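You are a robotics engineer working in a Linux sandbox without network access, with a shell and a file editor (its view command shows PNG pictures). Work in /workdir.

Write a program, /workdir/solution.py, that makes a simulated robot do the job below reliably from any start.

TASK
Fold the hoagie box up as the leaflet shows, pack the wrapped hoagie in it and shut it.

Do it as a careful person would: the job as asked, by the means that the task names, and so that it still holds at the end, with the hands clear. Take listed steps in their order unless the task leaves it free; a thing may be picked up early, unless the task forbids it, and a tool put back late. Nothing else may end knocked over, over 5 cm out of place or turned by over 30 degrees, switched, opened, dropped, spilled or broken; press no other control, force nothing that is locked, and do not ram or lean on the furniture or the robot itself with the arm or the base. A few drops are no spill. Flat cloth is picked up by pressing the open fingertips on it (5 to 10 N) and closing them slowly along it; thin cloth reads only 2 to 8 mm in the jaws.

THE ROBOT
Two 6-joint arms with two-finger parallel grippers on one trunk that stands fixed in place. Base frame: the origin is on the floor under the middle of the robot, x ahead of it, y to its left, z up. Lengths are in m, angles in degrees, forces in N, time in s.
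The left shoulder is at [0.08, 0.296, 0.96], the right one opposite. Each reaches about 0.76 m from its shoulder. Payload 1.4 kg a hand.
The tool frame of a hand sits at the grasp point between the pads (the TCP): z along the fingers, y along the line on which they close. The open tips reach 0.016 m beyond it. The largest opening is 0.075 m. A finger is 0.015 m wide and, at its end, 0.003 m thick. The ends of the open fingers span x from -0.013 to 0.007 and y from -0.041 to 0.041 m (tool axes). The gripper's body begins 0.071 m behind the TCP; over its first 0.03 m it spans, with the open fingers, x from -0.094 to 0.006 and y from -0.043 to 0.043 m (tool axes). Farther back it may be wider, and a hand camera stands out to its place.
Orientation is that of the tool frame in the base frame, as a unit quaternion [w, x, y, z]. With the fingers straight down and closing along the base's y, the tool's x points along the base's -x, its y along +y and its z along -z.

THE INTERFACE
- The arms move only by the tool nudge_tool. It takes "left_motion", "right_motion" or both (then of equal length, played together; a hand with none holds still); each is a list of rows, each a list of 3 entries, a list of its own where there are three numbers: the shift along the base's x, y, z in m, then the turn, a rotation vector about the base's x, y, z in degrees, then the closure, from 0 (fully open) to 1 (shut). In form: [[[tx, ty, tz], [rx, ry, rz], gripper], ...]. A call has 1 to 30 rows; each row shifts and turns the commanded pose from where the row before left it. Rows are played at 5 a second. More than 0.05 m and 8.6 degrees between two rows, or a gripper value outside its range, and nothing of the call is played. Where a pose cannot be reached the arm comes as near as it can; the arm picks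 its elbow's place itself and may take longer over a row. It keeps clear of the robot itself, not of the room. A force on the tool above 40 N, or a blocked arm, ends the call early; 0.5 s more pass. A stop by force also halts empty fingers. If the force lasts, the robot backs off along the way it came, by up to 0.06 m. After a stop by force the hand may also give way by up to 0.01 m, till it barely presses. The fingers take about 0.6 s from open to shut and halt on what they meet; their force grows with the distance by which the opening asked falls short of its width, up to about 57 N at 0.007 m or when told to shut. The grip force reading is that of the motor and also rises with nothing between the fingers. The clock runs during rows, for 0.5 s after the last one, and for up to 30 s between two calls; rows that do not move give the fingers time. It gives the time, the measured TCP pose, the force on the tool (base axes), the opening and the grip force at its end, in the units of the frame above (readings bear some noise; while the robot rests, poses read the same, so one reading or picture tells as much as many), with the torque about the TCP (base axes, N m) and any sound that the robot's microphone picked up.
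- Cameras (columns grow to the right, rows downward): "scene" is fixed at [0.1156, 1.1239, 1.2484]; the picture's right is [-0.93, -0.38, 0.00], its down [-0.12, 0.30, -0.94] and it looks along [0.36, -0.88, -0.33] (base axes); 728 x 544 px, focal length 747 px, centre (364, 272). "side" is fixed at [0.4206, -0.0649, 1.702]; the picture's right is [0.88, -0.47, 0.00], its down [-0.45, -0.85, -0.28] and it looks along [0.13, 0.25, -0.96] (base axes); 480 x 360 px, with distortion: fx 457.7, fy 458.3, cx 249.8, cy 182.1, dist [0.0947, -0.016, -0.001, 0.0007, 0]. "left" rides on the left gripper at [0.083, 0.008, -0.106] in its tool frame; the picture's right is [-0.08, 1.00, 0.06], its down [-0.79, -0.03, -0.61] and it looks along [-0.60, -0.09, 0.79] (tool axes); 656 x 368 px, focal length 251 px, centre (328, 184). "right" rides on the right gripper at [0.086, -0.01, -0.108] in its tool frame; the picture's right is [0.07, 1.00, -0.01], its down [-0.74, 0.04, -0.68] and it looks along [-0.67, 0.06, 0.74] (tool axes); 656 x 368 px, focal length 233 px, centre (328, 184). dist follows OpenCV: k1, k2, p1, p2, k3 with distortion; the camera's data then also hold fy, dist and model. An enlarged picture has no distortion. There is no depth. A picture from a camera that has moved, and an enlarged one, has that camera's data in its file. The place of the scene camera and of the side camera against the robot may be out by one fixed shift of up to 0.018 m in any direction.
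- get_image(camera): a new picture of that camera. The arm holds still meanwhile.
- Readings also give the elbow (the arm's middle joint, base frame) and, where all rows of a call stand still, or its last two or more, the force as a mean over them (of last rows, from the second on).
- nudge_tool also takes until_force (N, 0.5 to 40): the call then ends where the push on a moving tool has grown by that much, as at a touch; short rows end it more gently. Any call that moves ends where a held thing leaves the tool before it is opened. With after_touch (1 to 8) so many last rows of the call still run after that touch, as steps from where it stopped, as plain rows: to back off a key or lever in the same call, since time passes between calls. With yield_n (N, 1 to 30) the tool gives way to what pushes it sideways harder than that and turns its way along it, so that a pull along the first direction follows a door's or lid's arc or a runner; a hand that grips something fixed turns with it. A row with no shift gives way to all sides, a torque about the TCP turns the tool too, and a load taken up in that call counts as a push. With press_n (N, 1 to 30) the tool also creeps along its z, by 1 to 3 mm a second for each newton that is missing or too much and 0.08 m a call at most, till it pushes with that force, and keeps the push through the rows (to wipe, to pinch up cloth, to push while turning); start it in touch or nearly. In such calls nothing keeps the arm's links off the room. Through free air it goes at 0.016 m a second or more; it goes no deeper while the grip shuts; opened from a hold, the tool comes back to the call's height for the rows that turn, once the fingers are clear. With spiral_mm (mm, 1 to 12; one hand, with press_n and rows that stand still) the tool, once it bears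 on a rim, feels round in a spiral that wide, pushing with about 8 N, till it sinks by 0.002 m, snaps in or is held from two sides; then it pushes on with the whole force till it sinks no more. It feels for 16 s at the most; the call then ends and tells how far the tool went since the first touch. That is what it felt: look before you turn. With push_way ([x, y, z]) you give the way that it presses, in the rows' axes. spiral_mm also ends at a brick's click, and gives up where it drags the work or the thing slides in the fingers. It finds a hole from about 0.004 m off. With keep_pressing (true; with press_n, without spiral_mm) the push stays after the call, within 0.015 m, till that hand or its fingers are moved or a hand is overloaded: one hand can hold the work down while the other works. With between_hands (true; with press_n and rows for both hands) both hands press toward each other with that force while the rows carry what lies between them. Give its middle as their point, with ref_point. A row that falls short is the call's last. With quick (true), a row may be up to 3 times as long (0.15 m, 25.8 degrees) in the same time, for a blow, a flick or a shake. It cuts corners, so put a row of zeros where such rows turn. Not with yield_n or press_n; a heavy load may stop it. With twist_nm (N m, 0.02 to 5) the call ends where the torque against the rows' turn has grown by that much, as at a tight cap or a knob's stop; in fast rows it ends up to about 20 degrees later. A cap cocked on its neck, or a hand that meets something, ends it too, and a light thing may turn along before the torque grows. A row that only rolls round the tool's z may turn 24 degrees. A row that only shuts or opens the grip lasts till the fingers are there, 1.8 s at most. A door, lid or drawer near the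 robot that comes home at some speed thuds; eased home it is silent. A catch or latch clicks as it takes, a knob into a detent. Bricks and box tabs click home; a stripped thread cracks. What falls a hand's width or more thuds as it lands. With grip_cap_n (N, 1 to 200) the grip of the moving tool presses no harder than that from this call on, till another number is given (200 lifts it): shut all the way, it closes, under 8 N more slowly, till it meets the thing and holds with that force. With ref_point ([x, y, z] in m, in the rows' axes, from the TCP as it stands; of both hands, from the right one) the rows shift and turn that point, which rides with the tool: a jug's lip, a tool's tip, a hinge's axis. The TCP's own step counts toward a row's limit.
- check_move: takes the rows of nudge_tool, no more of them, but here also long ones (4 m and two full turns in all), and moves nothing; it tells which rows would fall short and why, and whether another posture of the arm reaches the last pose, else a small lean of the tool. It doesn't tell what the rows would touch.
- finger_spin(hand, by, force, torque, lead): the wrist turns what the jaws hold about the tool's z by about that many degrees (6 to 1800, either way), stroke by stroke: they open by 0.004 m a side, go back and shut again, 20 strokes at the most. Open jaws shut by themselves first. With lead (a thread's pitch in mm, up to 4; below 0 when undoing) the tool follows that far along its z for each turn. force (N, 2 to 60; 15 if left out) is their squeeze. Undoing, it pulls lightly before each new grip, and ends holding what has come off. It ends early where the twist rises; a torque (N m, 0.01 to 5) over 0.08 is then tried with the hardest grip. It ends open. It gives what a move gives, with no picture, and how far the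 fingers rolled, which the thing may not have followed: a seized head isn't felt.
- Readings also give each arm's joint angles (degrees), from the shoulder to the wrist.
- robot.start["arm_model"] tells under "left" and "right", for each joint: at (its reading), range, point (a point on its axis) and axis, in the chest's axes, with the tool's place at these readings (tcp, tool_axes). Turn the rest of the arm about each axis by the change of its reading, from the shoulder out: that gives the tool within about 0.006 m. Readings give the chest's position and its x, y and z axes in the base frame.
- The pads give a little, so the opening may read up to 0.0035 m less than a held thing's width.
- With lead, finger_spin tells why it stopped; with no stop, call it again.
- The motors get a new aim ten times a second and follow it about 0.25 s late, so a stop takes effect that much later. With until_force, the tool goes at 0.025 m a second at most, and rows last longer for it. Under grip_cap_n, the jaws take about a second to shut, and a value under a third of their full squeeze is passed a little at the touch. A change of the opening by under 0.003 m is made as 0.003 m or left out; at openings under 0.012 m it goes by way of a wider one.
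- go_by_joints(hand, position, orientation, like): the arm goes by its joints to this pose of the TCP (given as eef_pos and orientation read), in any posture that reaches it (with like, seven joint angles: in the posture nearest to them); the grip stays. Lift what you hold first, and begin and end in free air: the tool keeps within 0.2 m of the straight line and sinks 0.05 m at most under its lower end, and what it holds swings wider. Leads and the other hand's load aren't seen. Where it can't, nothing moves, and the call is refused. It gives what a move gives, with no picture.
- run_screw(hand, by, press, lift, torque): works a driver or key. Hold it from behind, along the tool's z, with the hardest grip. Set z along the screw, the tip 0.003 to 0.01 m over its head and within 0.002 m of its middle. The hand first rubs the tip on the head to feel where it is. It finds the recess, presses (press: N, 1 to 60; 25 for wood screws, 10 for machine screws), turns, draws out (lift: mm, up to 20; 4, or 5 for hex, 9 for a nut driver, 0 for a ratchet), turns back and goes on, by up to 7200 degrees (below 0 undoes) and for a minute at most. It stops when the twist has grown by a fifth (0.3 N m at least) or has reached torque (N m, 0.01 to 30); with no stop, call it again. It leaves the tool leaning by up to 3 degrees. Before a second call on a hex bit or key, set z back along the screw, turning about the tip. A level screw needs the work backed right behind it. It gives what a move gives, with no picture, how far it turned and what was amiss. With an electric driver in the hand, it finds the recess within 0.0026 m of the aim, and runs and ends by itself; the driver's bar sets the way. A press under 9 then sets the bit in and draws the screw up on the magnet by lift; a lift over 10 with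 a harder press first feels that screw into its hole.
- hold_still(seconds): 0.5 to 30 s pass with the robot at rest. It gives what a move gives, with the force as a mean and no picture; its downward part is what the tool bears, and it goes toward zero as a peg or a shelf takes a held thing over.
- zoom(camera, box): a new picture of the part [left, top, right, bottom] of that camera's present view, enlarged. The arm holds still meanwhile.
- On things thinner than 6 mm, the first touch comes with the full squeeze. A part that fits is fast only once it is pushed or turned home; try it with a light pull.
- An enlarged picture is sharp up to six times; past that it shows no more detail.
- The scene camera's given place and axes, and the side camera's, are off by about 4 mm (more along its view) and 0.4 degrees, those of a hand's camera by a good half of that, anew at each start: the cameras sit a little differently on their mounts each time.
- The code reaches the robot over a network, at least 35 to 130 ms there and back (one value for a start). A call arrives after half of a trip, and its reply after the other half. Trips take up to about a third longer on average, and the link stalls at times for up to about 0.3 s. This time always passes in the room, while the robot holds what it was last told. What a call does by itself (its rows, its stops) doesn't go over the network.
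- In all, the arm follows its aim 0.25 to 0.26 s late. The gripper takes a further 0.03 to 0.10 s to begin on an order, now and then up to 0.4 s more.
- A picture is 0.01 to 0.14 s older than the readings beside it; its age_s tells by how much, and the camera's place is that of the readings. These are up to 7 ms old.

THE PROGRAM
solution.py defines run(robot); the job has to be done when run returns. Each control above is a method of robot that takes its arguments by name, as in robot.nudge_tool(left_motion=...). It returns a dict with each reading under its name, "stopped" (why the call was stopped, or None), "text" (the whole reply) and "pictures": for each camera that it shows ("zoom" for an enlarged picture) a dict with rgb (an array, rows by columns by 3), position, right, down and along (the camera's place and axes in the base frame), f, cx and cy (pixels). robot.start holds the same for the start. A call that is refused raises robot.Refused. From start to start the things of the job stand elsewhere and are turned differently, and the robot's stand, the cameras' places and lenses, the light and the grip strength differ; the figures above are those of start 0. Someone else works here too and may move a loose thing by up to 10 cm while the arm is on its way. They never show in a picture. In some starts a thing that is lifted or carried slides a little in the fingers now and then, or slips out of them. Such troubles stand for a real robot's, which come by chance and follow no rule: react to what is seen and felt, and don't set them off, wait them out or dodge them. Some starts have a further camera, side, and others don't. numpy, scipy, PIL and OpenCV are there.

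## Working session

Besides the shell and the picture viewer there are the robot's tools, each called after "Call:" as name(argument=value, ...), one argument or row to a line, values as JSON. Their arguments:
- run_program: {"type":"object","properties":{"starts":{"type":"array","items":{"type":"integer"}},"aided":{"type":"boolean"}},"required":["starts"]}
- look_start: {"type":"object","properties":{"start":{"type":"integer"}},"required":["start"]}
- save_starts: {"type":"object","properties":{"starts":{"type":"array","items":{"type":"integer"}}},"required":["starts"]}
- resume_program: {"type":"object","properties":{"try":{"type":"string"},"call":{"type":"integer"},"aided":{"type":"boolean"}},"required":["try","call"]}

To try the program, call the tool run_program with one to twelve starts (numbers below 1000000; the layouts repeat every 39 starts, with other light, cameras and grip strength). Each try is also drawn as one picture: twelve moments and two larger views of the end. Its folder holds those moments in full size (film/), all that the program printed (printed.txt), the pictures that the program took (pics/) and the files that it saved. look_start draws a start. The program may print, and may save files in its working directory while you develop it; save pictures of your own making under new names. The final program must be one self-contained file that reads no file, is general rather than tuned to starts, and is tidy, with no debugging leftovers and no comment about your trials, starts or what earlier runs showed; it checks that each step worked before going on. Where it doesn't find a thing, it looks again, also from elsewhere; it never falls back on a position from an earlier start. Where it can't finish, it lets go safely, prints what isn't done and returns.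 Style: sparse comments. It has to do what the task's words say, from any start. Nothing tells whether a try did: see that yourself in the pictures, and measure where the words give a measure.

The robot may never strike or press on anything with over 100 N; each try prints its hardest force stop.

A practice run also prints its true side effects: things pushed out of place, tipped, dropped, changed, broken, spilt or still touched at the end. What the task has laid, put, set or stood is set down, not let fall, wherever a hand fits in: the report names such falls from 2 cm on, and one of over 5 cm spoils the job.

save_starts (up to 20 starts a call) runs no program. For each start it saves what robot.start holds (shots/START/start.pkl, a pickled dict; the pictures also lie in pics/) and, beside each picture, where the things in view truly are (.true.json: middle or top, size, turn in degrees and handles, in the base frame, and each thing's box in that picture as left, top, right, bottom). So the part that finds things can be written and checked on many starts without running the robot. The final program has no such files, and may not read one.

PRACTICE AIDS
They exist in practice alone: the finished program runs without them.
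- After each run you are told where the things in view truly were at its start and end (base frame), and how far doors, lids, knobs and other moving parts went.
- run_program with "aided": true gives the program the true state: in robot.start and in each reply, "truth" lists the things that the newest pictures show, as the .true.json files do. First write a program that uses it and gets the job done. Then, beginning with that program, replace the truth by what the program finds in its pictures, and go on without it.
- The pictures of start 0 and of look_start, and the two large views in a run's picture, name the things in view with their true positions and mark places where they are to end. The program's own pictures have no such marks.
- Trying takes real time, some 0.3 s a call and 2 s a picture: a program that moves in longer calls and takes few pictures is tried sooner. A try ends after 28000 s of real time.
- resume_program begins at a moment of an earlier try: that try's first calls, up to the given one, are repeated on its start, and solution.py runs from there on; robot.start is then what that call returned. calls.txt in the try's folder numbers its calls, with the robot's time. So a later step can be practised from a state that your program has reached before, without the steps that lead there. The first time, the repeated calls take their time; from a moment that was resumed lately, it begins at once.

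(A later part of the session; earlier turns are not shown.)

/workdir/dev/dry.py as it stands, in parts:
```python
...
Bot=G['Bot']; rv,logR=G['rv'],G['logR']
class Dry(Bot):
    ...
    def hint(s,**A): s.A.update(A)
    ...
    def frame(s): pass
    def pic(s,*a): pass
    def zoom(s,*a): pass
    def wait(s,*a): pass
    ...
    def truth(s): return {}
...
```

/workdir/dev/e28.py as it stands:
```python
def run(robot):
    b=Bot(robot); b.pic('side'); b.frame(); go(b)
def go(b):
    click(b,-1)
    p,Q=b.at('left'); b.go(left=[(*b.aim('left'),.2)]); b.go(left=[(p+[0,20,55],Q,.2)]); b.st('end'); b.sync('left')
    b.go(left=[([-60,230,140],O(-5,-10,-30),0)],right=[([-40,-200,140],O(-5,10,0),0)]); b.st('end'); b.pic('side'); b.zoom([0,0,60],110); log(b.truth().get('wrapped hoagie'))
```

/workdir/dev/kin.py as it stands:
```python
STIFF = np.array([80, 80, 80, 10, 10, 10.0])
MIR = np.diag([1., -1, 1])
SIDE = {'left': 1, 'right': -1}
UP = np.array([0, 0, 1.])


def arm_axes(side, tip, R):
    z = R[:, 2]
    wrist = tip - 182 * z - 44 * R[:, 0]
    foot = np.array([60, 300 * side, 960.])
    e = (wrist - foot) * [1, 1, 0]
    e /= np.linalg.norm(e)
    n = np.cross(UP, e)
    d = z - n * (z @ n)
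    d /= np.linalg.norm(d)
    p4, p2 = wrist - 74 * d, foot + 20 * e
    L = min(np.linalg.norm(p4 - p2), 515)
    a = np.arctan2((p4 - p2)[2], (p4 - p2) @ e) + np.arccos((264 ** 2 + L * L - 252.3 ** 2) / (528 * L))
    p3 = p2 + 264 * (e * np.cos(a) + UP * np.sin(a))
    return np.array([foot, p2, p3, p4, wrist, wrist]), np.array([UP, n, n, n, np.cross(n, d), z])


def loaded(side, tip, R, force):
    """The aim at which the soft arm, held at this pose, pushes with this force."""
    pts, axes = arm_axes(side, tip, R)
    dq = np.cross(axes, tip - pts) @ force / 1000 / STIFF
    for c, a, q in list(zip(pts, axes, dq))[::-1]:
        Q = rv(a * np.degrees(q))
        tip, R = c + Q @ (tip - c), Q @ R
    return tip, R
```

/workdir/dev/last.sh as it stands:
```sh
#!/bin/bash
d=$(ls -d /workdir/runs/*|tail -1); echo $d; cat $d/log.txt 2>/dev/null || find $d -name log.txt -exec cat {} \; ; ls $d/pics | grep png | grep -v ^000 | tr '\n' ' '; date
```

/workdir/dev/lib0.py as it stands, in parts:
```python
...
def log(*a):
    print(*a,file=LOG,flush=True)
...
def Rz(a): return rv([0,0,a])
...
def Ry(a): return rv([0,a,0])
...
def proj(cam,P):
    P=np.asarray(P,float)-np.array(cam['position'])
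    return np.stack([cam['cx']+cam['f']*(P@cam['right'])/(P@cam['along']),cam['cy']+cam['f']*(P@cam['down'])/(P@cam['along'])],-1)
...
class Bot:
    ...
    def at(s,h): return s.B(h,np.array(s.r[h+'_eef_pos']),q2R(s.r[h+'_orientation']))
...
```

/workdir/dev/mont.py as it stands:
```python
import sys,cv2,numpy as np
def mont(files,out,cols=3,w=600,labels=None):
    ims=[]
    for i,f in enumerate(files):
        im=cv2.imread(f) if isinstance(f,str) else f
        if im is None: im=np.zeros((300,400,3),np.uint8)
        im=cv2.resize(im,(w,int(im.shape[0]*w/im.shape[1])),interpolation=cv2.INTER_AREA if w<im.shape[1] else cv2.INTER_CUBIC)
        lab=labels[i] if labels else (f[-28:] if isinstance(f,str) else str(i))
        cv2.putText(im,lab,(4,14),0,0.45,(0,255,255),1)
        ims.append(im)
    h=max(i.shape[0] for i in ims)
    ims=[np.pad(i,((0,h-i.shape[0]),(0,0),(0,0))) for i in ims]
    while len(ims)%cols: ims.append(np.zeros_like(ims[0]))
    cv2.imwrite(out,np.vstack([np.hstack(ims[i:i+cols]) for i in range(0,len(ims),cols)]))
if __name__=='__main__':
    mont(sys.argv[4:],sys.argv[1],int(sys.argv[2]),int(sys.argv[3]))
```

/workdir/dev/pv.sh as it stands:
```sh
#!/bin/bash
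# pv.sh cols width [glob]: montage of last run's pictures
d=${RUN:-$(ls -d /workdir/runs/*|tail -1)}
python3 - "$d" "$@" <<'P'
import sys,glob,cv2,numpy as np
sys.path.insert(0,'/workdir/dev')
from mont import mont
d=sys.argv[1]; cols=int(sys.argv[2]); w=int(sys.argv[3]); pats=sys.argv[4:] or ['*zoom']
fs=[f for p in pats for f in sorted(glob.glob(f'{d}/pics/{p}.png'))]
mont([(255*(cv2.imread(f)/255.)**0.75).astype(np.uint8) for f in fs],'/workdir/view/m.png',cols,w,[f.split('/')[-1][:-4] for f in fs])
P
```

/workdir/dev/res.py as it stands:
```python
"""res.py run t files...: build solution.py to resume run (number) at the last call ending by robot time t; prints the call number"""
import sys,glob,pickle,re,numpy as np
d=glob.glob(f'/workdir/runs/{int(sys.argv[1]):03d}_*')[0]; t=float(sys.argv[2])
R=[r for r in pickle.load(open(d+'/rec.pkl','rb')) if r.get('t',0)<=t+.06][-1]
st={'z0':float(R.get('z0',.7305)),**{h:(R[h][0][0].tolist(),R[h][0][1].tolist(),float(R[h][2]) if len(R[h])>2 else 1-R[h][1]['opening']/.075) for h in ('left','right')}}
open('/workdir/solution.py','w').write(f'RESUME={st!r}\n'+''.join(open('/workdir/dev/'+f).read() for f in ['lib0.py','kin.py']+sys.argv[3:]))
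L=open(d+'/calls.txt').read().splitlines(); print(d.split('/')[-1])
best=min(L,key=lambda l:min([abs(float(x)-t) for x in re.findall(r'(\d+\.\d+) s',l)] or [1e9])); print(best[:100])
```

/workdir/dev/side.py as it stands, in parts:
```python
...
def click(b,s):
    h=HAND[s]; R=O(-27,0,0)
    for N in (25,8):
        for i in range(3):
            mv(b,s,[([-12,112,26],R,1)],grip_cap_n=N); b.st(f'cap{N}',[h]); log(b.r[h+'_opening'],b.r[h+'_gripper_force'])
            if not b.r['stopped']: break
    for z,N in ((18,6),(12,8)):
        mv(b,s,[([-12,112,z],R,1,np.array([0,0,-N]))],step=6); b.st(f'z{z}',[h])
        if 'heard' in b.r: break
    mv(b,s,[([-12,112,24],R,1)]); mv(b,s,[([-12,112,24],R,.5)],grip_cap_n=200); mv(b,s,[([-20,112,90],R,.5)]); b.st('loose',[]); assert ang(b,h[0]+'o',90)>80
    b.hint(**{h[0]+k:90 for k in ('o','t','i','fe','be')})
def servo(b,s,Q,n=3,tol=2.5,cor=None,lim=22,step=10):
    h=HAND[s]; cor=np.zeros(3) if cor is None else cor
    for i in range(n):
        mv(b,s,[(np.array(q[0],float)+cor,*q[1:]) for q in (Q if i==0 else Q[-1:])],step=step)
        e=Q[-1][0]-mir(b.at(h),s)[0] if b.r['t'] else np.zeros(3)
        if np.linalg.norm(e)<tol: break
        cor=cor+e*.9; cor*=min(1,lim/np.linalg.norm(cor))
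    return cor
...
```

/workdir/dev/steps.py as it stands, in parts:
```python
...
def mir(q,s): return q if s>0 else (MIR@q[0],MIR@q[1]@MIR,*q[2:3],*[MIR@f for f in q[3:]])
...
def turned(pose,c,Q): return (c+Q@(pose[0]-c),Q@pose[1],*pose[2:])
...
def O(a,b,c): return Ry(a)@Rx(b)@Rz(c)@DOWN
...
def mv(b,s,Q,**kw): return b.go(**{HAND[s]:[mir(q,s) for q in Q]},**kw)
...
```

```bash
cd /workdir && dev/last.sh; dev/pv.sh 2 500 '*zoom' '1[7-9]?_side' '2??_side'
```

```text
/workdir/runs/055_start10
cap25 t280.1 R[-17 -108 29] d[5 -4 -3] f[-3 -0 6] | F=91.0 B=88.1 lfe=89.5 rfe=89.6 lbe=89.5 rbe=89.6 lo=89.6 ro=90.1 lt=79.7 rt=78.4 li=99.5 ri=89.1 | box[0 0 1] y-99 t0
0.0182 9.2
cap8 t280.9 R[-17 -109 29] d[5 -3 -3] f[-2 -1 3] | rfe=90.0 rbe=90.0 rt=73.8 ri=96.3 | box[0 0 1] y-99 t0
0.016 10.1
z18 t282.6 R[-17 -110 28] d[-11 -15 -22] f[-0 1 10] | rt=72.9 ri=98.0 | box[0 0 1] y-99 t0
z12 t284.5 R[-18 -112 16] d[-16 -16 -19] f[-2 0 12] | rt=69.6 ri=110.5 | box[0 0 1] y-99 t0
loose t288.3 | rfe=87.2 rbe=84.8 ro=50.9 rt=44.8 ri=61.1 | box[0 0 1] y-99 t0
200_side.png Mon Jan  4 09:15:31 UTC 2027
```

```bash
cd /workdir && python3 - <<'E'
s=open('/workdir/dev/side.py').read()
a=s.index("    for N in (25,8):"); c=s.index("    mv(b,s,[([-12,112,24],R,1)]); mv")
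s=s[:a]+"""    for w in (10,8.5,11.5):
        g=1-w/75
        for i in range(3):
            mv(b,s,[([-12,112,28],R,g)]); b.st(f'w{w}',[h]); log(b.r[h+'_opening'],b.r[h+'_gripper_force'])
            if not b.r['stopped']: break
        for z,N in ((20,6),(12,8)):
            mv(b,s,[([-12,112,z],R,g,np.array([0,0,-N]))],step=6); b.st(f'z{z}',[h]); log(b.r[h+'_opening'],b.r[h+'_gripper_force'])
            if 'heard' in b.r: break
        if 'heard' in b.r: break
"""+s[c:].replace("mv(b,s,[([-12,112,24],R,1)]); mv","mv(b,s,[([-12,112,22],R,g)]); mv")
open('/workdir/dev/side.py','w').write(s)
E
python3 dev/res.py 54 278.9 steps.py walls.py side.py e28.py
```

```text
054_start10
151 278.9 s nudge_tool
```

Call:
resume_program(
  try="054_start10",
  call=151,
  aided=true,
)

```text
start 10: the program ran to its end; ended at 294 s after 14 calls; force stops 0; side effects: none; picture: runs/056_start10/film.png
truly, at the start (base frame, m): hoagie box middle [0.439, 0.093, 0.732], turned -92.0 degrees; wrapped hoagie middle [0.616, -0.139, 0.753], turned -10.0 degrees; hoagie box inside top [0.443, 0.093, 0.733], turned -92.0 degrees; hoagie box right front ear middle [0.353, -0.04, 0.732], turned to -0.0 degrees (shut 90.0, open 0.0); hoagie box right inner wall middle [0.432, -0.12, 0.732], turned to 0.0 degrees (shut 90.0, open 0.0); hoagie box right wall top middle [0.433, -0.087, 0.732], turned to 0.0 degrees (shut 90.0, open 0.0); hoagie box right outer wall middle [0.435, -0.053, 0.732], turned to 0.0 degrees (shut 90.0, open 0.0); hoagie box left front ear middle [0.362, 0.231, 0.732], turned to -0.0 degrees (shut 90.0, open 0.0); hoagie box front wall middle [0.357, 0.096, 0.732], turned to -0.0 degrees (shut 90.0, open 0.0); hoagie box left outer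 wall middle [0.444, 0.24, 0.732], turned to -0.0 degrees (shut 90.0, open 0.0); hoagie box right back ear middle [0.516, -0.045, 0.732], turned to 0.0 degrees (shut 90.0, open 0.0); hoagie box left wall top middle [0.445, 0.273, 0.732], turned to 0.0 degrees (shut 90.0, open 0.0); hoagie box left inner wall middle [0.446, 0.307, 0.732], turned to 0.0 degrees (shut 90.0, open 0.0); hoagie box left back ear middle [0.525, 0.226, 0.732], turned to 0.0 degrees (shut 90.0, open 0.0); hoagie box back wall middle [0.522, 0.09, 0.732], turned to -0.0 degrees (shut 90.0, open 0.0); hoagie box right lid wing middle [0.6, -0.039, 0.732], turned to 0.0 degrees (shut 90.0, open 0.0)
truly, at the end (base frame, m): hoagie box middle [0.377, -0.018, 0.732], turned -99.0 degrees; wrapped hoagie middle [0.616, -0.139, 0.753], turned -10.0 degrees; hoagie box inside top [0.381, -0.019, 0.733], turned -99.0 degrees; hoagie box right wall top middle [0.36, -0.13, 0.793], turned to 79.2 degrees (shut 90.0, open 0.0); hoagie box right lid wing middle [0.421, -0.153, 0.843], turned to 0.0 degrees (shut 90.0, open 0.0); hoagie box right front ear middle [0.331, -0.125, 0.76], turned to 89.5 degrees (shut 90.0, open 0.0); hoagie box right outer wall middle [0.359, -0.133, 0.762], turned to 89.6 degrees (shut 90.0, open 0.0); hoagie box right inner wall middle [0.36, -0.126, 0.764], turned to 100.0 degrees (shut 90.0, open 0.0); hoagie box left wall top middle [0.395, 0.093, 0.793], turned to 79.7 degrees (shut 90.0, open 0.0); hoagie box left lid wing middle [0.461, 0.097, 0.842], turned to -3.1 degrees (shut 90.0, open 0.0); hoagie box right back ear middle [0.389, -0.134, 0.761], turned to 89.5 degrees (shut 90.0, open 0.0); hoagie box left outer wall middle [0.395, 0.096, 0.762], turned to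 89.6 degrees (shut 90.0, open 0.0); hoagie box left inner wall middle [0.394, 0.089, 0.764], turned to 99.5 degrees (shut 90.0, open 0.0); hoagie box lid middle [0.44, -0.028, 0.843], turned to -11.0 degrees (shut 90.0, open 0.0); hoagie box front wall middle [0.326, -0.01, 0.762], turned to 90.7 degrees (shut 90.0, open 0.0); hoagie box tuck flap middle [0.456, -0.03, 0.919], turned to -0.0 degrees (shut 90.0, open 0.0)
truly, parts that move: hoagie box right front ear turns from 90 (shut) to 0 (open) degrees: -0 at the start, -0 to 89.9 on the way, 89.5 at the end; hoagie box right inner wall turns from 90 (shut) to 0 (open) degrees: 0 at the start, 0 to 110.2 on the way, 100 at the end; hoagie box right wall top turns from 90 (shut) to 0 (open) degrees: 0 at the start, 0 to 86 on the way, 79.2 at the end; hoagie box right outer wall turns from 90 (shut) to 0 (open) degrees: 0 at the start, 0 to 90.4 on the way, 89.6 at the end; hoagie box left front ear turns from 90 (shut) to 0 (open) degrees: -0 at the start, -0 to -0 on the way, -0 at the end; hoagie box front wall turns from 90 (shut) to 0 (open) degrees: -0 at the start, -0 to 91 on the way, 90.7 at the end; hoagie box left outer wall turns from 90 (shut) to 0 (open) degrees: -0 at the start, -0 to 89.6 on the way, 89.6 at the end; hoagie box right back ear turns from 90 (shut) to 0 (open) degrees: 0 at the start, 0 to 89.9 on the way, 89.5 at the end
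```

```bash
cd /workdir && dev/last.sh; dev/pv.sh 2 500 '*zoom' '1[7-9]?_side' '2??_side'
```

```text
/workdir/runs/056_start10
   STOP stopped in row 2 (right hand): the held thing left the tool; the commanded pose is now the measured one
w10 t280.8 R[-18 -112 29] d[0 0 0] f[-0 -1 -2] | F=91.0 B=88.1 Lid=-11.0 rfe=89.7 lbe=89.5 rbe=89.7 lo=89.6 ro=90.2 lt=79.7 rt=69.8 li=99.5 ri=110.2 | box[1 0 1] y-99 t0
0.0099 3.2
w10 t281.6 R[-16 -112 29] d[4 0 -1] f[-2 -2 2] | rt=71.1 ri=109.0 | box[2 0 1] y-99 t0
0.0099 4.5
z20 t283.3 R[-16 -112 23] d[-13 -12 -16] f[-1 -0 7] | rt=77.0 ri=103.3 | box[2 0 1] y-99 t0
0.0101 4.7
z12 t284.5 R[-16 -112 13] d[-18 -16 -16] f[-0 0 6] | B=88.9 rt=80.0 ri=100.4 | box[2 0 1] y-99 t0 heard:click, click
0.0099 4.2
   STOP stopped in row 1 (right hand): the held thing left the tool; the commanded pose is now the measured one
loose t288.3 | ro=89.6 rt=79.2 ri=100.0 | box[2 0 1] y-99 t0
end t291.2 L[-22 -5 137] d[-34 57 -44] f[-1 -1 -1] R[-22 -115 85] d[2 3 5] f[1 -0 -1] | lw=-3.1 | box[2 0 1] y-99 t0
end t293.9 L[-58 228 145] d[-2 2 -5] f[-3 1 -1] R[-42 -200 139] d[2 0 1] f[-1 -0 -0] |  | box[2 0 1] y-99 t0
{'name': 'wrapped hoagie', 'centre': [0.616, -0.139, 0.753], 'size': [0.18, 0.055, 0.045], 'yaw': -10.0, 'tilt': 0, 'foot_top_z': [0.73, 0.775]}
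201_side.png 213_side.png 214_scene.png 215_zoom.png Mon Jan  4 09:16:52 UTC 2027
```

View /workdir/view/m.png

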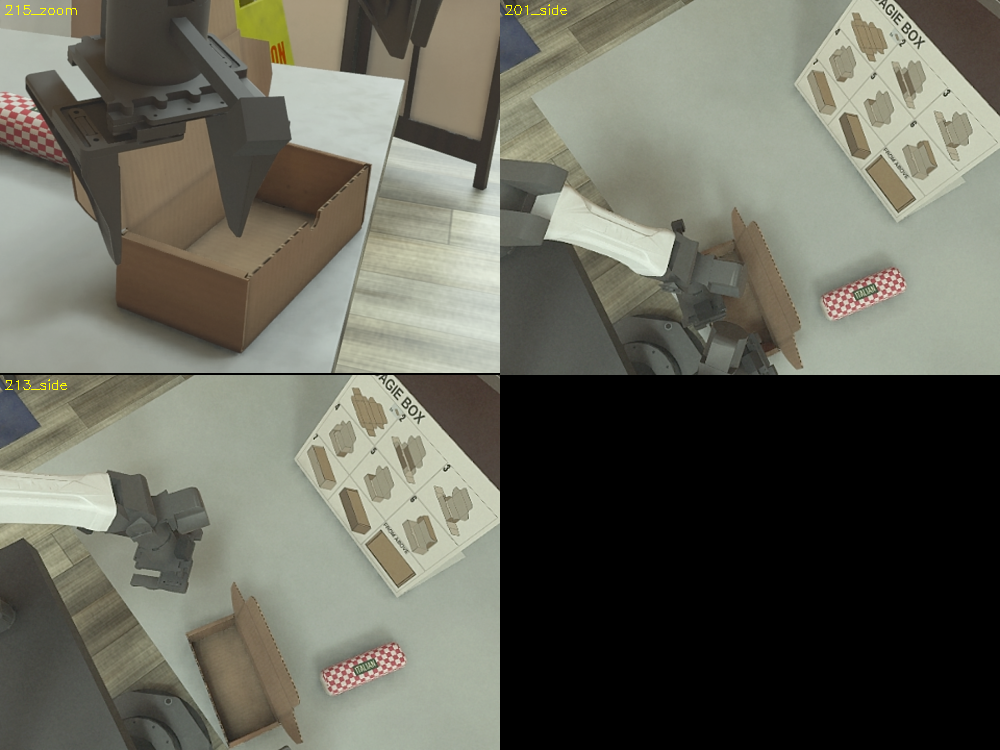

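```bash
cd /workdir
tail -3 runs/056_start10/calls.txt
```

```text
163 294.1 s get_image
164 294.2 s get_image
165 294.4 s zoom
```

```bash
cd /workdir
cat > dev/lid.py <<'E'
def lidpose(q,L): return turned(q,np.array([52.5,0,62.6]),Ry(-L))
def wingp(w,g=1,back=0,L=0,l=26,r=58):
    R=O(0,-45,-90); q=(np.array([52.5,104.8+l,62.6+r])-back*R[:,2],R,g)
    return lidpose(turned(q,np.array([52.5,104.8,0]),Rz(w)),L)
def both(b,Q,**kw): b.go(left=Q,right=[mir(q,-1) for q in Q],**kw)
def pack(b):
    h=b.truth().get('wrapped hoagie',{'centre':[.616,-.139,.753],'yaw':-10}); p=b.F.T@(np.array(h['centre'])-b.o)*1000; p[2]=8
    R=b.F.T@Rz(h['yaw'])@O(-28,0,0); Z=np.array([0,0,1.])
    b.go(right=[([20,-240,150],R,0),(p+70*Z,R,0)]); servo(b,-1,[mir((p,R,0),-1)])
    b.go(right=[(p,R,1)],grip_cap_n=6); b.wait(1); b.st('grip',['right']); log(b.r['right_opening'],b.r['right_gripper_force'])
    b.go(right=[(p+25*Z,R,1)],step=8); b.wait(1); b.st('lift',['right']); log(b.r['right_opening'],b.truth().get('wrapped hoagie'))
    R=Rz(90)@O(-28,0,0)
    b.go(right=[([120,-270,35],Rz(45)@O(-28,0,0),1),([-5,-270,35],R,1),([-5,-250,95],R,1),([-5,0,95],R,1)],step=20); b.st('over',['right'])
    c=servo(b,-1,[mir(([-3,0,50],R,1),-1)]); c=servo(b,-1,[mir(([-3,0,11],R,1),-1)],cor=c); b.st('in',['right'])
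    b.go(right=[([-3,0,12],R,.1)],grip_cap_n=200); b.go(right=[([-8,-20,100],R,.1),([-40,-200,150],R,.1)]); b.pic('side'); log(b.truth().get('wrapped hoagie'))
def wings(b):
    W=wingp; b.frame()
    both(b,[([20,230,150],O(-10,-40,-70),.2),W(0,.2,50,-5)]); both(b,[W(0,.2,0,-5)]); both(b,[W(0,1,0,-5)]); b.st('pinch'); log(b.r['left_opening'],b.r['right_opening']); b.hint(Lid=0)
    both(b,[(*W(w,L=-3),np.array([0,0,-3.])) for w in (25,50,75,95,112)],step=12); b.hint(lw=110,rw=110); b.wait(2); b.st('110')
    both(b,[W(90),W(75),W(75,.5)]); b.hint(lw=65,rw=65); both(b,[W(75,.5,50)]); b.st('off',[]); b.frame()
    def Q(v,front,rear,yaw=0): return (np.array([52.5+(rear-front)/2,v,120]),Rz(yaw)@O(0,-45,-90),1-(front+rear)/75)
    both(b,[Q(175,36,39,25)]); both(b,[Q(120,32,43,15),Q(80,30,20,10)],step=12); b.st('in')
    both(b,[Q(78,16,4),Q(78,8,2)],step=8); b.st('flat',[]); b.wait(3); b.st('flat',[]); log(b.r['left_opening'],b.r['right_opening'])
    both(b,[Q(80,35,15)]); both(b,[Q(125,35,15),Q(170,35,15,25)],step=15); b.st('off',[]); b.hint(lw=95,rw=95)
E
cat > dev/e29.py <<'E'
def run(robot):
    b=Bot(robot); b.pic('side'); b.frame(); go(b)
def go(b):
    b.hint(B=89,F=90,Lid=-11,**{a+k:90 for a in 'lr' for k in ('o','t','i','fe','be')})
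    pack(b); wings(b); b.zoom([0,0,100],110)
E
python3 dev/dry.py .377 -.018 -9 'go(b)' steps.py side.py lid.py e29.py; python3 dev/res.py 56 293.9 steps.py side.py lid.py e29.py
```

```text
7 mv -118 [R cam/rt 5 @1.0]
056_start10
162 293.9 s nudge_tool
```

```bash
cd /workdir && sed -i 's/O(-28,0,0)/O(-22,0,0)/g' dev/lid.py; python3 dev/dry.py .377 -.018 -9 'go(b)' steps.py side.py lid.py e29.py; python3 dev/res.py 56 293.9 steps.py side.py lid.py e29.py
```

```text
1 pack -15 [R reach -6 @2.0]
2 mv -118 [R reach -1 @0.3]
3 pack -14 [R reach 4 @0.3]
4 pack -13 [R reach 2 @1.0]
056_start10
162 293.9 s nudge_tool
```

Call:
resume_program(
  try="056_start10",
  call=162,
  aided=true,
)

```text
start 10: the program ran to its end; ended at 356 s after 33 calls; force stops 0; side effects: none; picture: runs/057_start10/film.png
truly, at the start (base frame, m): hoagie box middle [0.439, 0.093, 0.732], turned -92.0 degrees; wrapped hoagie middle [0.616, -0.139, 0.753], turned -10.0 degrees; hoagie box inside top [0.443, 0.093, 0.733], turned -92.0 degrees; hoagie box right front ear middle [0.353, -0.04, 0.732], turned to -0.0 degrees (shut 90.0, open 0.0); hoagie box right inner wall middle [0.432, -0.12, 0.732], turned to 0.0 degrees (shut 90.0, open 0.0); hoagie box right wall top middle [0.433, -0.087, 0.732], turned to 0.0 degrees (shut 90.0, open 0.0); hoagie box right outer wall middle [0.435, -0.053, 0.732], turned to 0.0 degrees (shut 90.0, open 0.0); hoagie box left front ear middle [0.362, 0.231, 0.732], turned to -0.0 degrees (shut 90.0, open 0.0); hoagie box front wall middle [0.357, 0.096, 0.732], turned to -0.0 degrees (shut 90.0, open 0.0); hoagie box left outer wall middle [0.444, 0.24, 0.732], turned to -0.0 degrees (shut 90.0, open 0.0); hoagie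 box right back ear middle [0.516, -0.045, 0.732], turned to 0.0 degrees (shut 90.0, open 0.0); hoagie box left wall top middle [0.445, 0.273, 0.732], turned to 0.0 degrees (shut 90.0, open 0.0); hoagie box left inner wall middle [0.446, 0.307, 0.732], turned to 0.0 degrees (shut 90.0, open 0.0); hoagie box left back ear middle [0.525, 0.226, 0.732], turned to 0.0 degrees (shut 90.0, open 0.0); hoagie box back wall middle [0.522, 0.09, 0.732], turned to -0.0 degrees (shut 90.0, open 0.0); hoagie box right lid wing middle [0.6, -0.039, 0.732], turned to 0.0 degrees (shut 90.0, open 0.0)
truly, at the end (base frame, m): hoagie box middle [0.384, -0.022, 0.732], turned -97.0 degrees; wrapped hoagie middle [0.382, -0.017, 0.756], turned 85.0 degrees; hoagie box inside top [0.388, -0.023, 0.733], turned -97.0 degrees; hoagie box left lid wing middle [0.44, 0.088, 0.846], turned to 58.0 degrees (shut 90.0, open 0.0); hoagie box right lid wing middle [0.41, -0.142, 0.846], turned to 59.2 degrees (shut 90.0, open 0.0); hoagie box left wall top middle [0.398, 0.09, 0.793], turned to 79.8 degrees (shut 90.0, open 0.0); hoagie box right wall top middle [0.37, -0.134, 0.793], turned to 79.2 degrees (shut 90.0, open 0.0); hoagie box left outer wall middle [0.399, 0.093, 0.762], turned to 89.6 degrees (shut 90.0, open 0.0); hoagie box right back ear middle [0.399, -0.137, 0.761], turned to 89.5 degrees (shut 90.0, open 0.0); hoagie box left inner wall middle [0.398, 0.086, 0.764], turned to 99.5 degrees (shut 90.0, open 0.0); hoagie box right outer wall middle [0.369, -0.137, 0.762], turned to 89.6 degrees (shut 90.0, open 0.0); hoagie box right inner wall middle [0.37, -0.13, 0.764], turned to 100.0 degrees (shut 90.0, open 0.0); hoagie box left front ear middle [0.369, 0.093, 0.761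], turned to 89.5 degrees (shut 90.0, open 0.0); hoagie box right front ear middle [0.34, -0.13, 0.761], turned to 89.5 degrees (shut 90.0, open 0.0); hoagie box lid middle [0.444, -0.03, 0.843], turned to -9.0 degrees (shut 90.0, open 0.0); hoagie box tuck flap middle [0.456, -0.031, 0.92], turned to -1.5 degrees (shut 90.0, open 0.0)
truly, parts that move: hoagie box right front ear turns from 90 (shut) to 0 (open) degrees: -0 at the start, -0 to 89.9 on the way, 89.5 at the end; hoagie box right inner wall turns from 90 (shut) to 0 (open) degrees: 0 at the start, 0 to 110.2 on the way, 100 at the end; hoagie box right wall top turns from 90 (shut) to 0 (open) degrees: 0 at the start, 0 to 86 on the way, 79.2 at the end; hoagie box right outer wall turns from 90 (shut) to 0 (open) degrees: 0 at the start, 0 to 90.4 on the way, 89.6 at the end; hoagie box left front ear turns from 90 (shut) to 0 (open) degrees: -0 at the start, -0 to 89.5 on the way, 89.5 at the end; hoagie box front wall turns from 90 (shut) to 0 (open) degrees: -0 at the start, -0 to 91 on the way, 88.1 at the end; hoagie box left outer wall turns from 90 (shut) to 0 (open) degrees: -0 at the start, -0 to 89.6 on the way, 89.6 at the end; hoagie box right back ear turns from 90 (shut) to 0 (open) degrees: 0 at the start, 0 to 89.9 on the way, 89.5 at the end
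```

```bash
cd /workdir && dev/last.sh
```

```text
/workdir/runs/057_start10
   SHORT right row 16 (row 16: the arm can't take that pose from this posture; short by 0.007 m and 0.0 degrees)
grip t304.9 R[254 -83 5] d[1 1 3] f[-1 -0 -0] | B=89.2 Lid=-11.0 lbe=89.5 rbe=89.5 lo=89.6 ro=89.6 lt=79.7 rt=79.2 li=99.5 ri=100.0 lw=-3.1 | box[0 0 1] y-99 t0
0.0462 4.5
lift t308.6 R[243 -88 16] d[12 6 17] f[-0 -0 -3] |  | box[0 0 1] y-99 t0
0.0426 {'name': 'wrapped hoagie', 'centre': [0.606, -0.145, 0.758], 'size': [0.18, 0.055, 0.045], 'yaw': -8.0, 'tilt': 2, 'foot_top_z': [0.734, 0.782]}
over t317.2 R[-11 -10 86] d[6 10 9] f[-3 -3 -2] | F=90.7 rfe=89.5 | box[0 0 1] y-99 t0
in t323.8 R[-3 2 14] d[4 5 1] f[1 0 4] |  | box[0 0 1] y-99 t0
{'name': 'wrapped hoagie', 'centre': [0.376, -0.014, 0.756], 'size': [0.18, 0.055, 0.045], 'yaw': 83.0, 'tilt': 0, 'foot_top_z': [0.733, 0.778]}
pinch t333.2 L[59 130 128] d[-1 1 -7] f[5 2 2] R[55 -133 121] d[2 2 -1] f[-0 -1 0] | Lid=-3.2 lw=-1.7 rw=-2.5 | box[2 1 1] y-99 t0
0.0021 0.0021
   SHORT left  row 18 (row 18: the arm would meet the other arm; short by 0.003 m and 3.0 degrees)
   SHORT right row 18 (row 18: the arm would meet the other arm; short by 0.003 m and 3.0 degrees)
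   STOP stopped in row 18 (left hand): the arm was blocked (arm near the other arm); the commanded pose is now the measured one
110 t340.0 L[29 95 121] d[0 0 0] f[1 0 2] R[35 -97 123] d[0 0 0] f[1 -0 2] | Lid=-1.6 lw=102.1 rw=103.4 | box[7 -1 1] y-97 t0
off t343.1 | Lid=-7.4 lw=56.1 rw=56.8 | box[6 -1 1] y-97 t0
in t347.6 L[50 102 118] d[-3 -22 2] f[2 7 1] R[51 -102 116] d[-4 22 4] f[-2 -7 3] | Lid=-13.7 lw=105.4 rw=107.2 | box[2 0 1] y-97 t0
flat t348.9 | Lid=-10.2 T=0.6 lw=84.7 rw=94.1 | box[1 0 1] y-97 t0
flat t352.5 |  | box[1 0 1] y-97 t0
0.0102 0.0105
off t355.9 | Lid=-9.0 T=-1.5 lw=58.0 rw=59.2 | box[1 0 1] y-97 t0
214_side.png 233_side.png 248_scene.png 249_zoom.png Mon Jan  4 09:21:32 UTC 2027
```

```bash
cd /workdir && python3 - <<'E'
s=open('/workdir/dev/lid.py').read()
s=s.replace("def pack(b):","""def servo2(b,Q,n=3,tol=3,cor=None,lim=25,step=10):
    cor=cor or {h:np.zeros(3) for h in Q}
    for i in range(n):
        b.go(**{h:[(np.array(q[0],float)+cor[h],*q[1:]) for q in (W if i==0 else W[-1:])] for h,W in Q.items()},step=step)
        e={h:(W[-1][0]-b.at(h)[0])*bool(b.r['t']) for h,W in Q.items()}
        if max(map(np.linalg.norm,e.values()))<tol: break
        for h in Q: cor[h]=cor[h]+e[h]*.9; cor[h]*=min(1,lim/np.linalg.norm(cor[h]))
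    return cor
def sym(Q): return {'left':Q,'right':[mir(q,-1) for q in Q]}
def pack(b):""")
a=s.index("    both(b,[([20,230,150]")
s=s[:a]+"""    if not b.r['left_opening']<.004: both(b,[([20,230,150],O(-10,-40,-70),.2),W(0,.2,50,-5)]); both(b,[W(0,.2,0,-5)]); both(b,[W(0,1,0,-5)]); b.st('pinch'); log(b.r['left_opening'],b.r['right_opening']); b.hint(Lid=0)
    both(b,[(*W(w,L=-3),np.array([0,0,-3.])) for w in (25,50,70,88)],step=12); b.hint(lw=88,rw=88); b.wait(3); b.st('88')
    both(b,[W(60),W(60,.5)]); b.hint(lw=50,rw=50); both(b,[W(60,.5,50)]); b.st('off',[]); b.frame()
    def Q(v,front,rear,yaw=0,f=0): return (np.array([52.5+(rear-front)/2,v,120]),Rz(yaw)@O(0,-45,-90),1-(front+rear)/75,np.array([0,-f,0.]))
    both(b,[Q(175,32,43,20)]); c=servo2(b,sym([Q(125,32,43,15,3),Q(78,28,20,10,6)])); b.st('in')
    c=servo2(b,sym([Q(76,16,8,5,3)]),cor=c); b.st('in')
    both(b,[Q(78,8,2)],step=8); b.st('flat',[]); b.wait(3); b.st('flat',[]); log(b.r['left_opening'],b.r['right_opening'])
    both(b,[Q(80,35,15)]); both(b,[Q(125,35,15),Q(170,35,15,25)],step=15); b.st('off',[]); b.hint(lw=95,rw=95)
"""
open('/workdir/dev/lid.py','w').write(s)
E
sed -i 's/pack(b); wings/wings/' dev/e29.py; python3 dev/res.py 57 333.2 steps.py side.py lid.py e29.py
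```

```text
057_start10
183 333.2 s nudge_tool
```

Call:
resume_program(
  try="057_start10",
  call=183,
  aided=true,
)

```text
start 10: the program ran to its end; ended at 363 s after 18 calls; force stops 0; side effects: none; picture: runs/058_start10/film.png
truly, at the start (base frame, m): hoagie box middle [0.439, 0.093, 0.732], turned -92.0 degrees; wrapped hoagie middle [0.616, -0.139, 0.753], turned -10.0 degrees; hoagie box inside top [0.443, 0.093, 0.733], turned -92.0 degrees; hoagie box right front ear middle [0.353, -0.04, 0.732], turned to -0.0 degrees (shut 90.0, open 0.0); hoagie box right inner wall middle [0.432, -0.12, 0.732], turned to 0.0 degrees (shut 90.0, open 0.0); hoagie box right wall top middle [0.433, -0.087, 0.732], turned to 0.0 degrees (shut 90.0, open 0.0); hoagie box right outer wall middle [0.435, -0.053, 0.732], turned to 0.0 degrees (shut 90.0, open 0.0); hoagie box left front ear middle [0.362, 0.231, 0.732], turned to -0.0 degrees (shut 90.0, open 0.0); hoagie box front wall middle [0.357, 0.096, 0.732], turned to -0.0 degrees (shut 90.0, open 0.0); hoagie box left outer wall middle [0.444, 0.24, 0.732], turned to -0.0 degrees (shut 90.0, open 0.0); hoagie box right back ear middle [0.516, -0.045, 0.732], turned to 0.0 degrees (shut 90.0, open 0.0); hoagie box left wall top middle [0.445, 0.273, 0.732], turned to 0.0 degrees (shut 90.0, open 0.0); hoagie box left inner wall middle [0.446, 0.307, 0.732], turned to 0.0 degrees (shut 90.0, open 0.0); hoagie box left back ear middle [0.525, 0.226, 0.732], turned to 0.0 degrees (shut 90.0, open 0.0); hoagie box back wall middle [0.522, 0.09, 0.732], turned to -0.0 degrees (shut 90.0, open 0.0); hoagie box right lid wing middle [0.6, -0.039, 0.732], turned to 0.0 degrees (shut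 90.0, open 0.0)
truly, at the end (base frame, m): hoagie box middle [0.388, -0.021, 0.732], turned -99.0 degrees; wrapped hoagie middle [0.385, -0.016, 0.756], turned 83.0 degrees; hoagie box inside top [0.392, -0.022, 0.733], turned -99.0 degrees; hoagie box left lid wing middle [0.447, 0.085, 0.847], turned to 65.3 degrees (shut 90.0, open 0.0); hoagie box right lid wing middle [0.412, -0.14, 0.847], turned to 66.1 degrees (shut 90.0, open 0.0); hoagie box right wall top middle [0.371, -0.133, 0.793], turned to 79.1 degrees (shut 90.0, open 0.0); hoagie box left wall top middle [0.405, 0.09, 0.793], turned to 79.8 degrees (shut 90.0, open 0.0); hoagie box right back ear middle [0.401, -0.137, 0.761], turned to 89.5 degrees (shut 90.0, open 0.0); hoagie box right outer wall middle [0.371, -0.136, 0.762], turned to 89.6 degrees (shut 90.0, open 0.0); hoagie box left outer wall middle [0.406, 0.094, 0.762], turned to 89.6 degrees (shut 90.0, open 0.0); hoagie box right inner wall middle [0.372, -0.129, 0.764], turned to 100.1 degrees (shut 90.0, open 0.0); hoagie box left inner wall middle [0.404, 0.087, 0.764], turned to 99.4 degrees (shut 90.0, open 0.0); hoagie box right front ear middle [0.342, -0.128, 0.761], turned to 89.5 degrees (shut 90.0, open 0.0); hoagie box left front ear middle [0.376, 0.095, 0.761], turned to 89.5 degrees (shut 90.0, open 0.0); hoagie box lid middle [0.449, -0.03, 0.843], turned to -9.5 degrees (shut 90.0, open 0.0); hoagie box tuck flap middle [0.463, -0.032, 0.919], turned to -0.9 degrees (shut 90.0, open 0.0)
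truly, parts that move: hoagie box right front ear turns from 90 (shut) to 0 (open) degrees: -0 at the start, -0 to 89.5 on the way, 89.5 at the end; hoagie box right inner wall turns from 90 (shut) to 0 (open) degrees: 0 at the start, 0 to 100.1 on the way, 100.1 at the end; hoagie box right wall top turns from 90 (shut) to 0 (open) degrees: 0 at the start, 0 to 79.2 on the way, 79.1 at the end; hoagie box right outer wall turns from 90 (shut) to 0 (open) degrees: 0 at the start, 0 to 89.6 on the way, 89.6 at the end; hoagie box left front ear turns from 90 (shut) to 0 (open) degrees: -0 at the start, -0 to 89.5 on the way, 89.5 at the end; hoagie box front wall turns from 90 (shut) to 0 (open) degrees: -0 at the start, -0 to 90.7 on the way, 89.4 at the end; hoagie box left outer wall turns from 90 (shut) to 0 (open) degrees: -0 at the start, -0 to 89.6 on the way, 89.6 at the end; hoagie box right back ear turns from 90 (shut) to 0 (open) degrees: 0 at the start, 0 to 89.5 on the way, 89.5 at the end
```

```bash
cd /workdir && dev/last.sh
```

```text
/workdir/runs/058_start10
88 t340.4 L[25 103 122] d[-9 8 -15] f[-1 2 2] R[32 -105 122] d[-13 -8 -12] f[-0 -2 3] | B=90.8 Lid=-1.7 rfe=89.5 rbe=89.5 lo=89.6 ro=89.6 lt=79.7 rt=79.2 li=99.5 ri=100.0 lw=85.6 rw=88.6 | box[5 -1 1] y-97 t0
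off t343.8 | F=89.4 Lid=-7.7 lw=47.2 rw=49.0 | box[6 -1 1] y-98 t0
in t351.3 L[64 96 122] d[-33 -66 8] f[5 16 3] R[66 -99 118] d[-31 67 20] f[2 -18 6] | B=89.1 Lid=-19.1 lw=116.6 rw=118.7 | box[3 -2 1] y-98 t0
in t354.0 L[67 103 124] d[-33 -62 -1] f[-0 15 4] R[66 -105 121] d[-31 63 7] f[-2 -18 7] | B=90.4 Lid=-15.7 lw=111.3 rw=113.7 | box[2 0 1] y-98 t0
flat t355.8 | Lid=-15.1 T=-1.1 lw=96.4 rw=94.5 | box[1 0 1] y-98 t0
flat t359.4 |  | box[1 0 1] y-98 t0
0.0102 0.0104
off t362.5 | B=89.5 Lid=-9.5 lw=65.3 rw=66.1 | box[3 0 1] y-99 t0
239_side.png 257_scene.png 258_zoom.png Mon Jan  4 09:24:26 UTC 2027
```

```bash
cd /workdir && cat > dev/e30.py <<'E'
def run(robot):
    b=Bot(robot); b.pic('side'); b.frame(); b.st('now'); log(b.at('left')[1]*100,b.r['left_opening'],b.r['left_gripper_force'],b.r['left_moment']); b.zoom([52,100,150],60); b.pic('left'); b.pic('right')
    c=proj(b.pic('side'),b.o+b.F@[.05,.05,.15]); robot.zoom(camera='side',box=[int(c[0]-80),int(min(c[1],300)-60),int(c[0]+80),int(min(c[1],300)+60)])
E
python3 dev/res.py 58 351.3 steps.py side.py lid.py e30.py
```

```text
058_start10
192 351.3 s nudge_tool
```

Call:
resume_program(
  try="058_start10",
  call=192,
  aided=true,
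)

```text
start 10: the program ran to its end; ended at 352 s after 7 calls; force stops 0; side effects: hoagie box lid is still touched; hoagie box right dust is still touched; hoagie box left dust is still touched; picture: runs/059_start10/film.png
truly, at the start (base frame, m): hoagie box middle [0.439, 0.093, 0.732], turned -92.0 degrees; wrapped hoagie middle [0.616, -0.139, 0.753], turned -10.0 degrees; hoagie box inside top [0.443, 0.093, 0.733], turned -92.0 degrees; hoagie box right front ear middle [0.353, -0.04, 0.732], turned to -0.0 degrees (shut 90.0, open 0.0); hoagie box right inner wall middle [0.432, -0.12, 0.732], turned to 0.0 degrees (shut 90.0, open 0.0); hoagie box right wall top middle [0.433, -0.087, 0.732], turned to 0.0 degrees (shut 90.0, open 0.0); hoagie box right outer wall middle [0.435, -0.053, 0.732], turned to 0.0 degrees (shut 90.0, open 0.0); hoagie box left front ear middle [0.362, 0.231, 0.732], turned to -0.0 degrees (shut 90.0, open 0.0); hoagie box front wall middle [0.357, 0.096, 0.732], turned to -0.0 degrees (shut 90.0, open 0.0); hoagie box left outer wall middle [0.444, 0.24, 0.732], turned to -0.0 degrees (shut 90.0, open 0.0); hoagie box right back ear middle [0.516, -0.045, 0.732], turned to 0.0 degrees (shut 90.0, open 0.0); hoagie box left wall top middle [0.445, 0.273, 0.732], turned to 0.0 degrees (shut 90.0, open 0.0); hoagie box left inner wall middle [0.446, 0.307, 0.732], turned to 0.0 degrees (shut 90.0, open 0.0); hoagie box left back ear middle [0.525, 0.226, 0.732], turned to 0.0 degrees (shut 90.0, open 0.0); hoagie box back wall middle [0.522, 0.09, 0.732], turned to -0.0 degrees (shut 90.0, open 0.0); hoagie box right lid wing middle [0.6, -0.039, 0.732], turned to 0.0 degrees (shut 90.0, open 0.0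)
truly, at the end (base frame, m): hoagie box middle [0.388, -0.023, 0.732], turned -98.0 degrees; wrapped hoagie middle [0.385, -0.017, 0.756], turned 84.0 degrees; hoagie box inside top [0.392, -0.023, 0.733], turned -98.0 degrees; hoagie box right lid wing middle [0.427, -0.123, 0.847], turned to 118.7 degrees (shut 90.0, open 0.0); hoagie box left lid wing middle [0.452, 0.064, 0.848], turned to 116.6 degrees (shut 90.0, open 0.0); hoagie box right wall top middle [0.373, -0.134, 0.793], turned to 79.2 degrees (shut 90.0, open 0.0); hoagie box left wall top middle [0.403, 0.089, 0.793], turned to 79.7 degrees (shut 90.0, open 0.0); hoagie box left back ear middle [0.433, 0.085, 0.761], turned to 89.5 degrees (shut 90.0, open 0.0); hoagie box right back ear middle [0.402, -0.138, 0.761], turned to 89.5 degrees (shut 90.0, open 0.0); hoagie box right inner wall middle [0.373, -0.13, 0.764], turned to 100.0 degrees (shut 90.0, open 0.0); hoagie box left inner wall middle [0.403, 0.085, 0.764], turned to 99.5 degrees (shut 90.0, open 0.0); hoagie box lid middle [0.458, -0.032, 0.841], turned to -19.1 degrees (shut 90.0, open 0.0); hoagie box left outer wall middle [0.404, 0.092, 0.762], turned to 89.6 degrees (shut 90.0, open 0.0); hoagie box right outer wall middle [0.372, -0.137, 0.762], turned to 89.6 degrees (shut 90.0, open 0.0); hoagie box tuck flap middle [0.485, -0.036, 0.914], turned to -0.0 degrees (shut 90.0, open 0.0); hoagie box right front ear middle [0.343, -0.13, 0.761], turned to 89.5 degrees (shut 90.0, open 0.0)
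truly, parts that move: hoagie box right front ear turns from 90 (shut) to 0 (open) degrees: -0 at the start, -0 to 89.5 on the way, 89.5 at the end; hoagie box right inner wall turns from 90 (shut) to 0 (open) degrees: 0 at the start, 0 to 100 on the way, 100 at the end; hoagie box right wall top turns from 90 (shut) to 0 (open) degrees: 0 at the start, 0 to 79.2 on the way, 79.2 at the end; hoagie box right outer wall turns from 90 (shut) to 0 (open) degrees: 0 at the start, 0 to 89.6 on the way, 89.6 at the end; hoagie box left front ear turns from 90 (shut) to 0 (open) degrees: -0 at the start, -0 to 89.5 on the way, 89.5 at the end; hoagie box front wall turns from 90 (shut) to 0 (open) degrees: -0 at the start, -0 to 89.4 on the way, 89.4 at the end; hoagie box left outer wall turns from 90 (shut) to 0 (open) degrees: -0 at the start, -0 to 89.6 on the way, 89.6 at the end; hoagie box right back ear turns from 90 (shut) to 0 (open) degrees: 0 at the start, 0 to 89.5 on the way, 89.5 at the end
```

```bash
cd /workdir && dev/last.sh; dev/pv.sh 2 560 '*zoom' '2??_left' '2??_right'
```

```text
/workdir/runs/059_start10
now t351.3 L[60 98 122] d[-33 -67 7] f[5 15 3] R[62 -97 118] d[-31 68 21] f[1 -16 6] | B=89.1 Lid=-19.1 rfe=89.5 rbe=89.5 lo=89.6 ro=89.6 lt=79.7 rt=79.2 li=99.5 ri=100.0 lw=116.6 rw=118.7 | box[0 0 1] y-98 t0
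[[-17 96 23]
 [72 28 -63]
 [-67 6 -74]] 0.0484 2.7 [-0.39, 0.11, 0.3]
251_side.png 252_scene.png 253_zoom.png 254_left.png 255_right.png 256_side.png 257_zoom.png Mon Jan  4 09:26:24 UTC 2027
```

View /workdir/view/m.png

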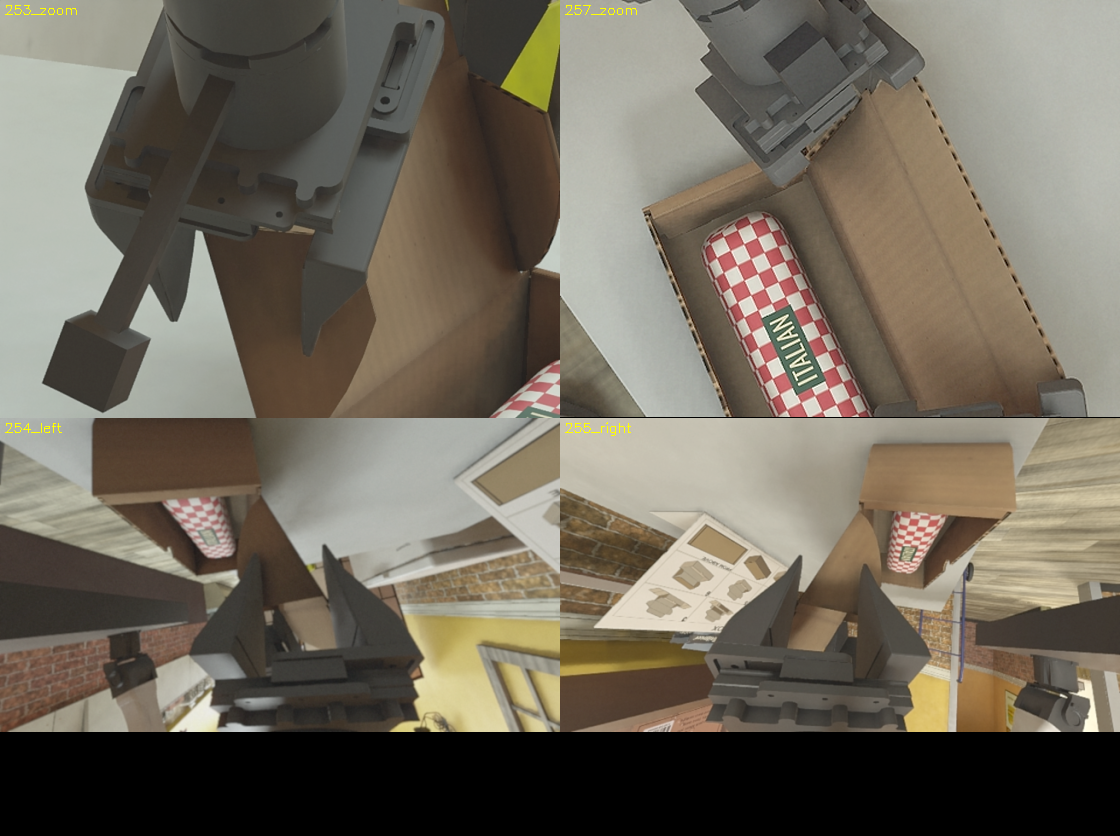

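```bash
cd /workdir && python3 - <<'E'
s=open('/workdir/dev/lid.py').read()
s=s.replace("Q(78,28,20,10,6)])); b.st('in')","Q(78,25,50,10,5)])); b.st('in')")
s=s.replace("c=servo2(b,sym([Q(76,16,8,5,3)]),cor=c); b.st('in')","c=servo2(b,sym([Q(76,20,30,5,4),Q(76,12,16,0,3)]),cor=c); b.st('in')")
s=s.replace("both(b,[Q(78,8,2)],step=8)","both(b,[Q(76,3,7)],step=8)")
s=s.replace("both(b,[Q(80,35,15)]); both(b,[Q(125,35,15),Q(170,35,15,25)]","both(b,[Q(80,28,32)]); both(b,[Q(125,28,32),Q(170,28,32,25)]")
s=s.replace("    if not b.r['left_opening']<.004: both","    both").replace("    def Q(v,front","def flat(b):\n    def Q(v,front")
open('/workdir/dev/lid.py','w').write(s)
E
sed -i 's/wings(b)/flat(b)/' dev/e29.py; python3 dev/res.py 58 343.8 steps.py side.py lid.py e29.py
```

```text
058_start10
188 343.8 s nudge_tool
```

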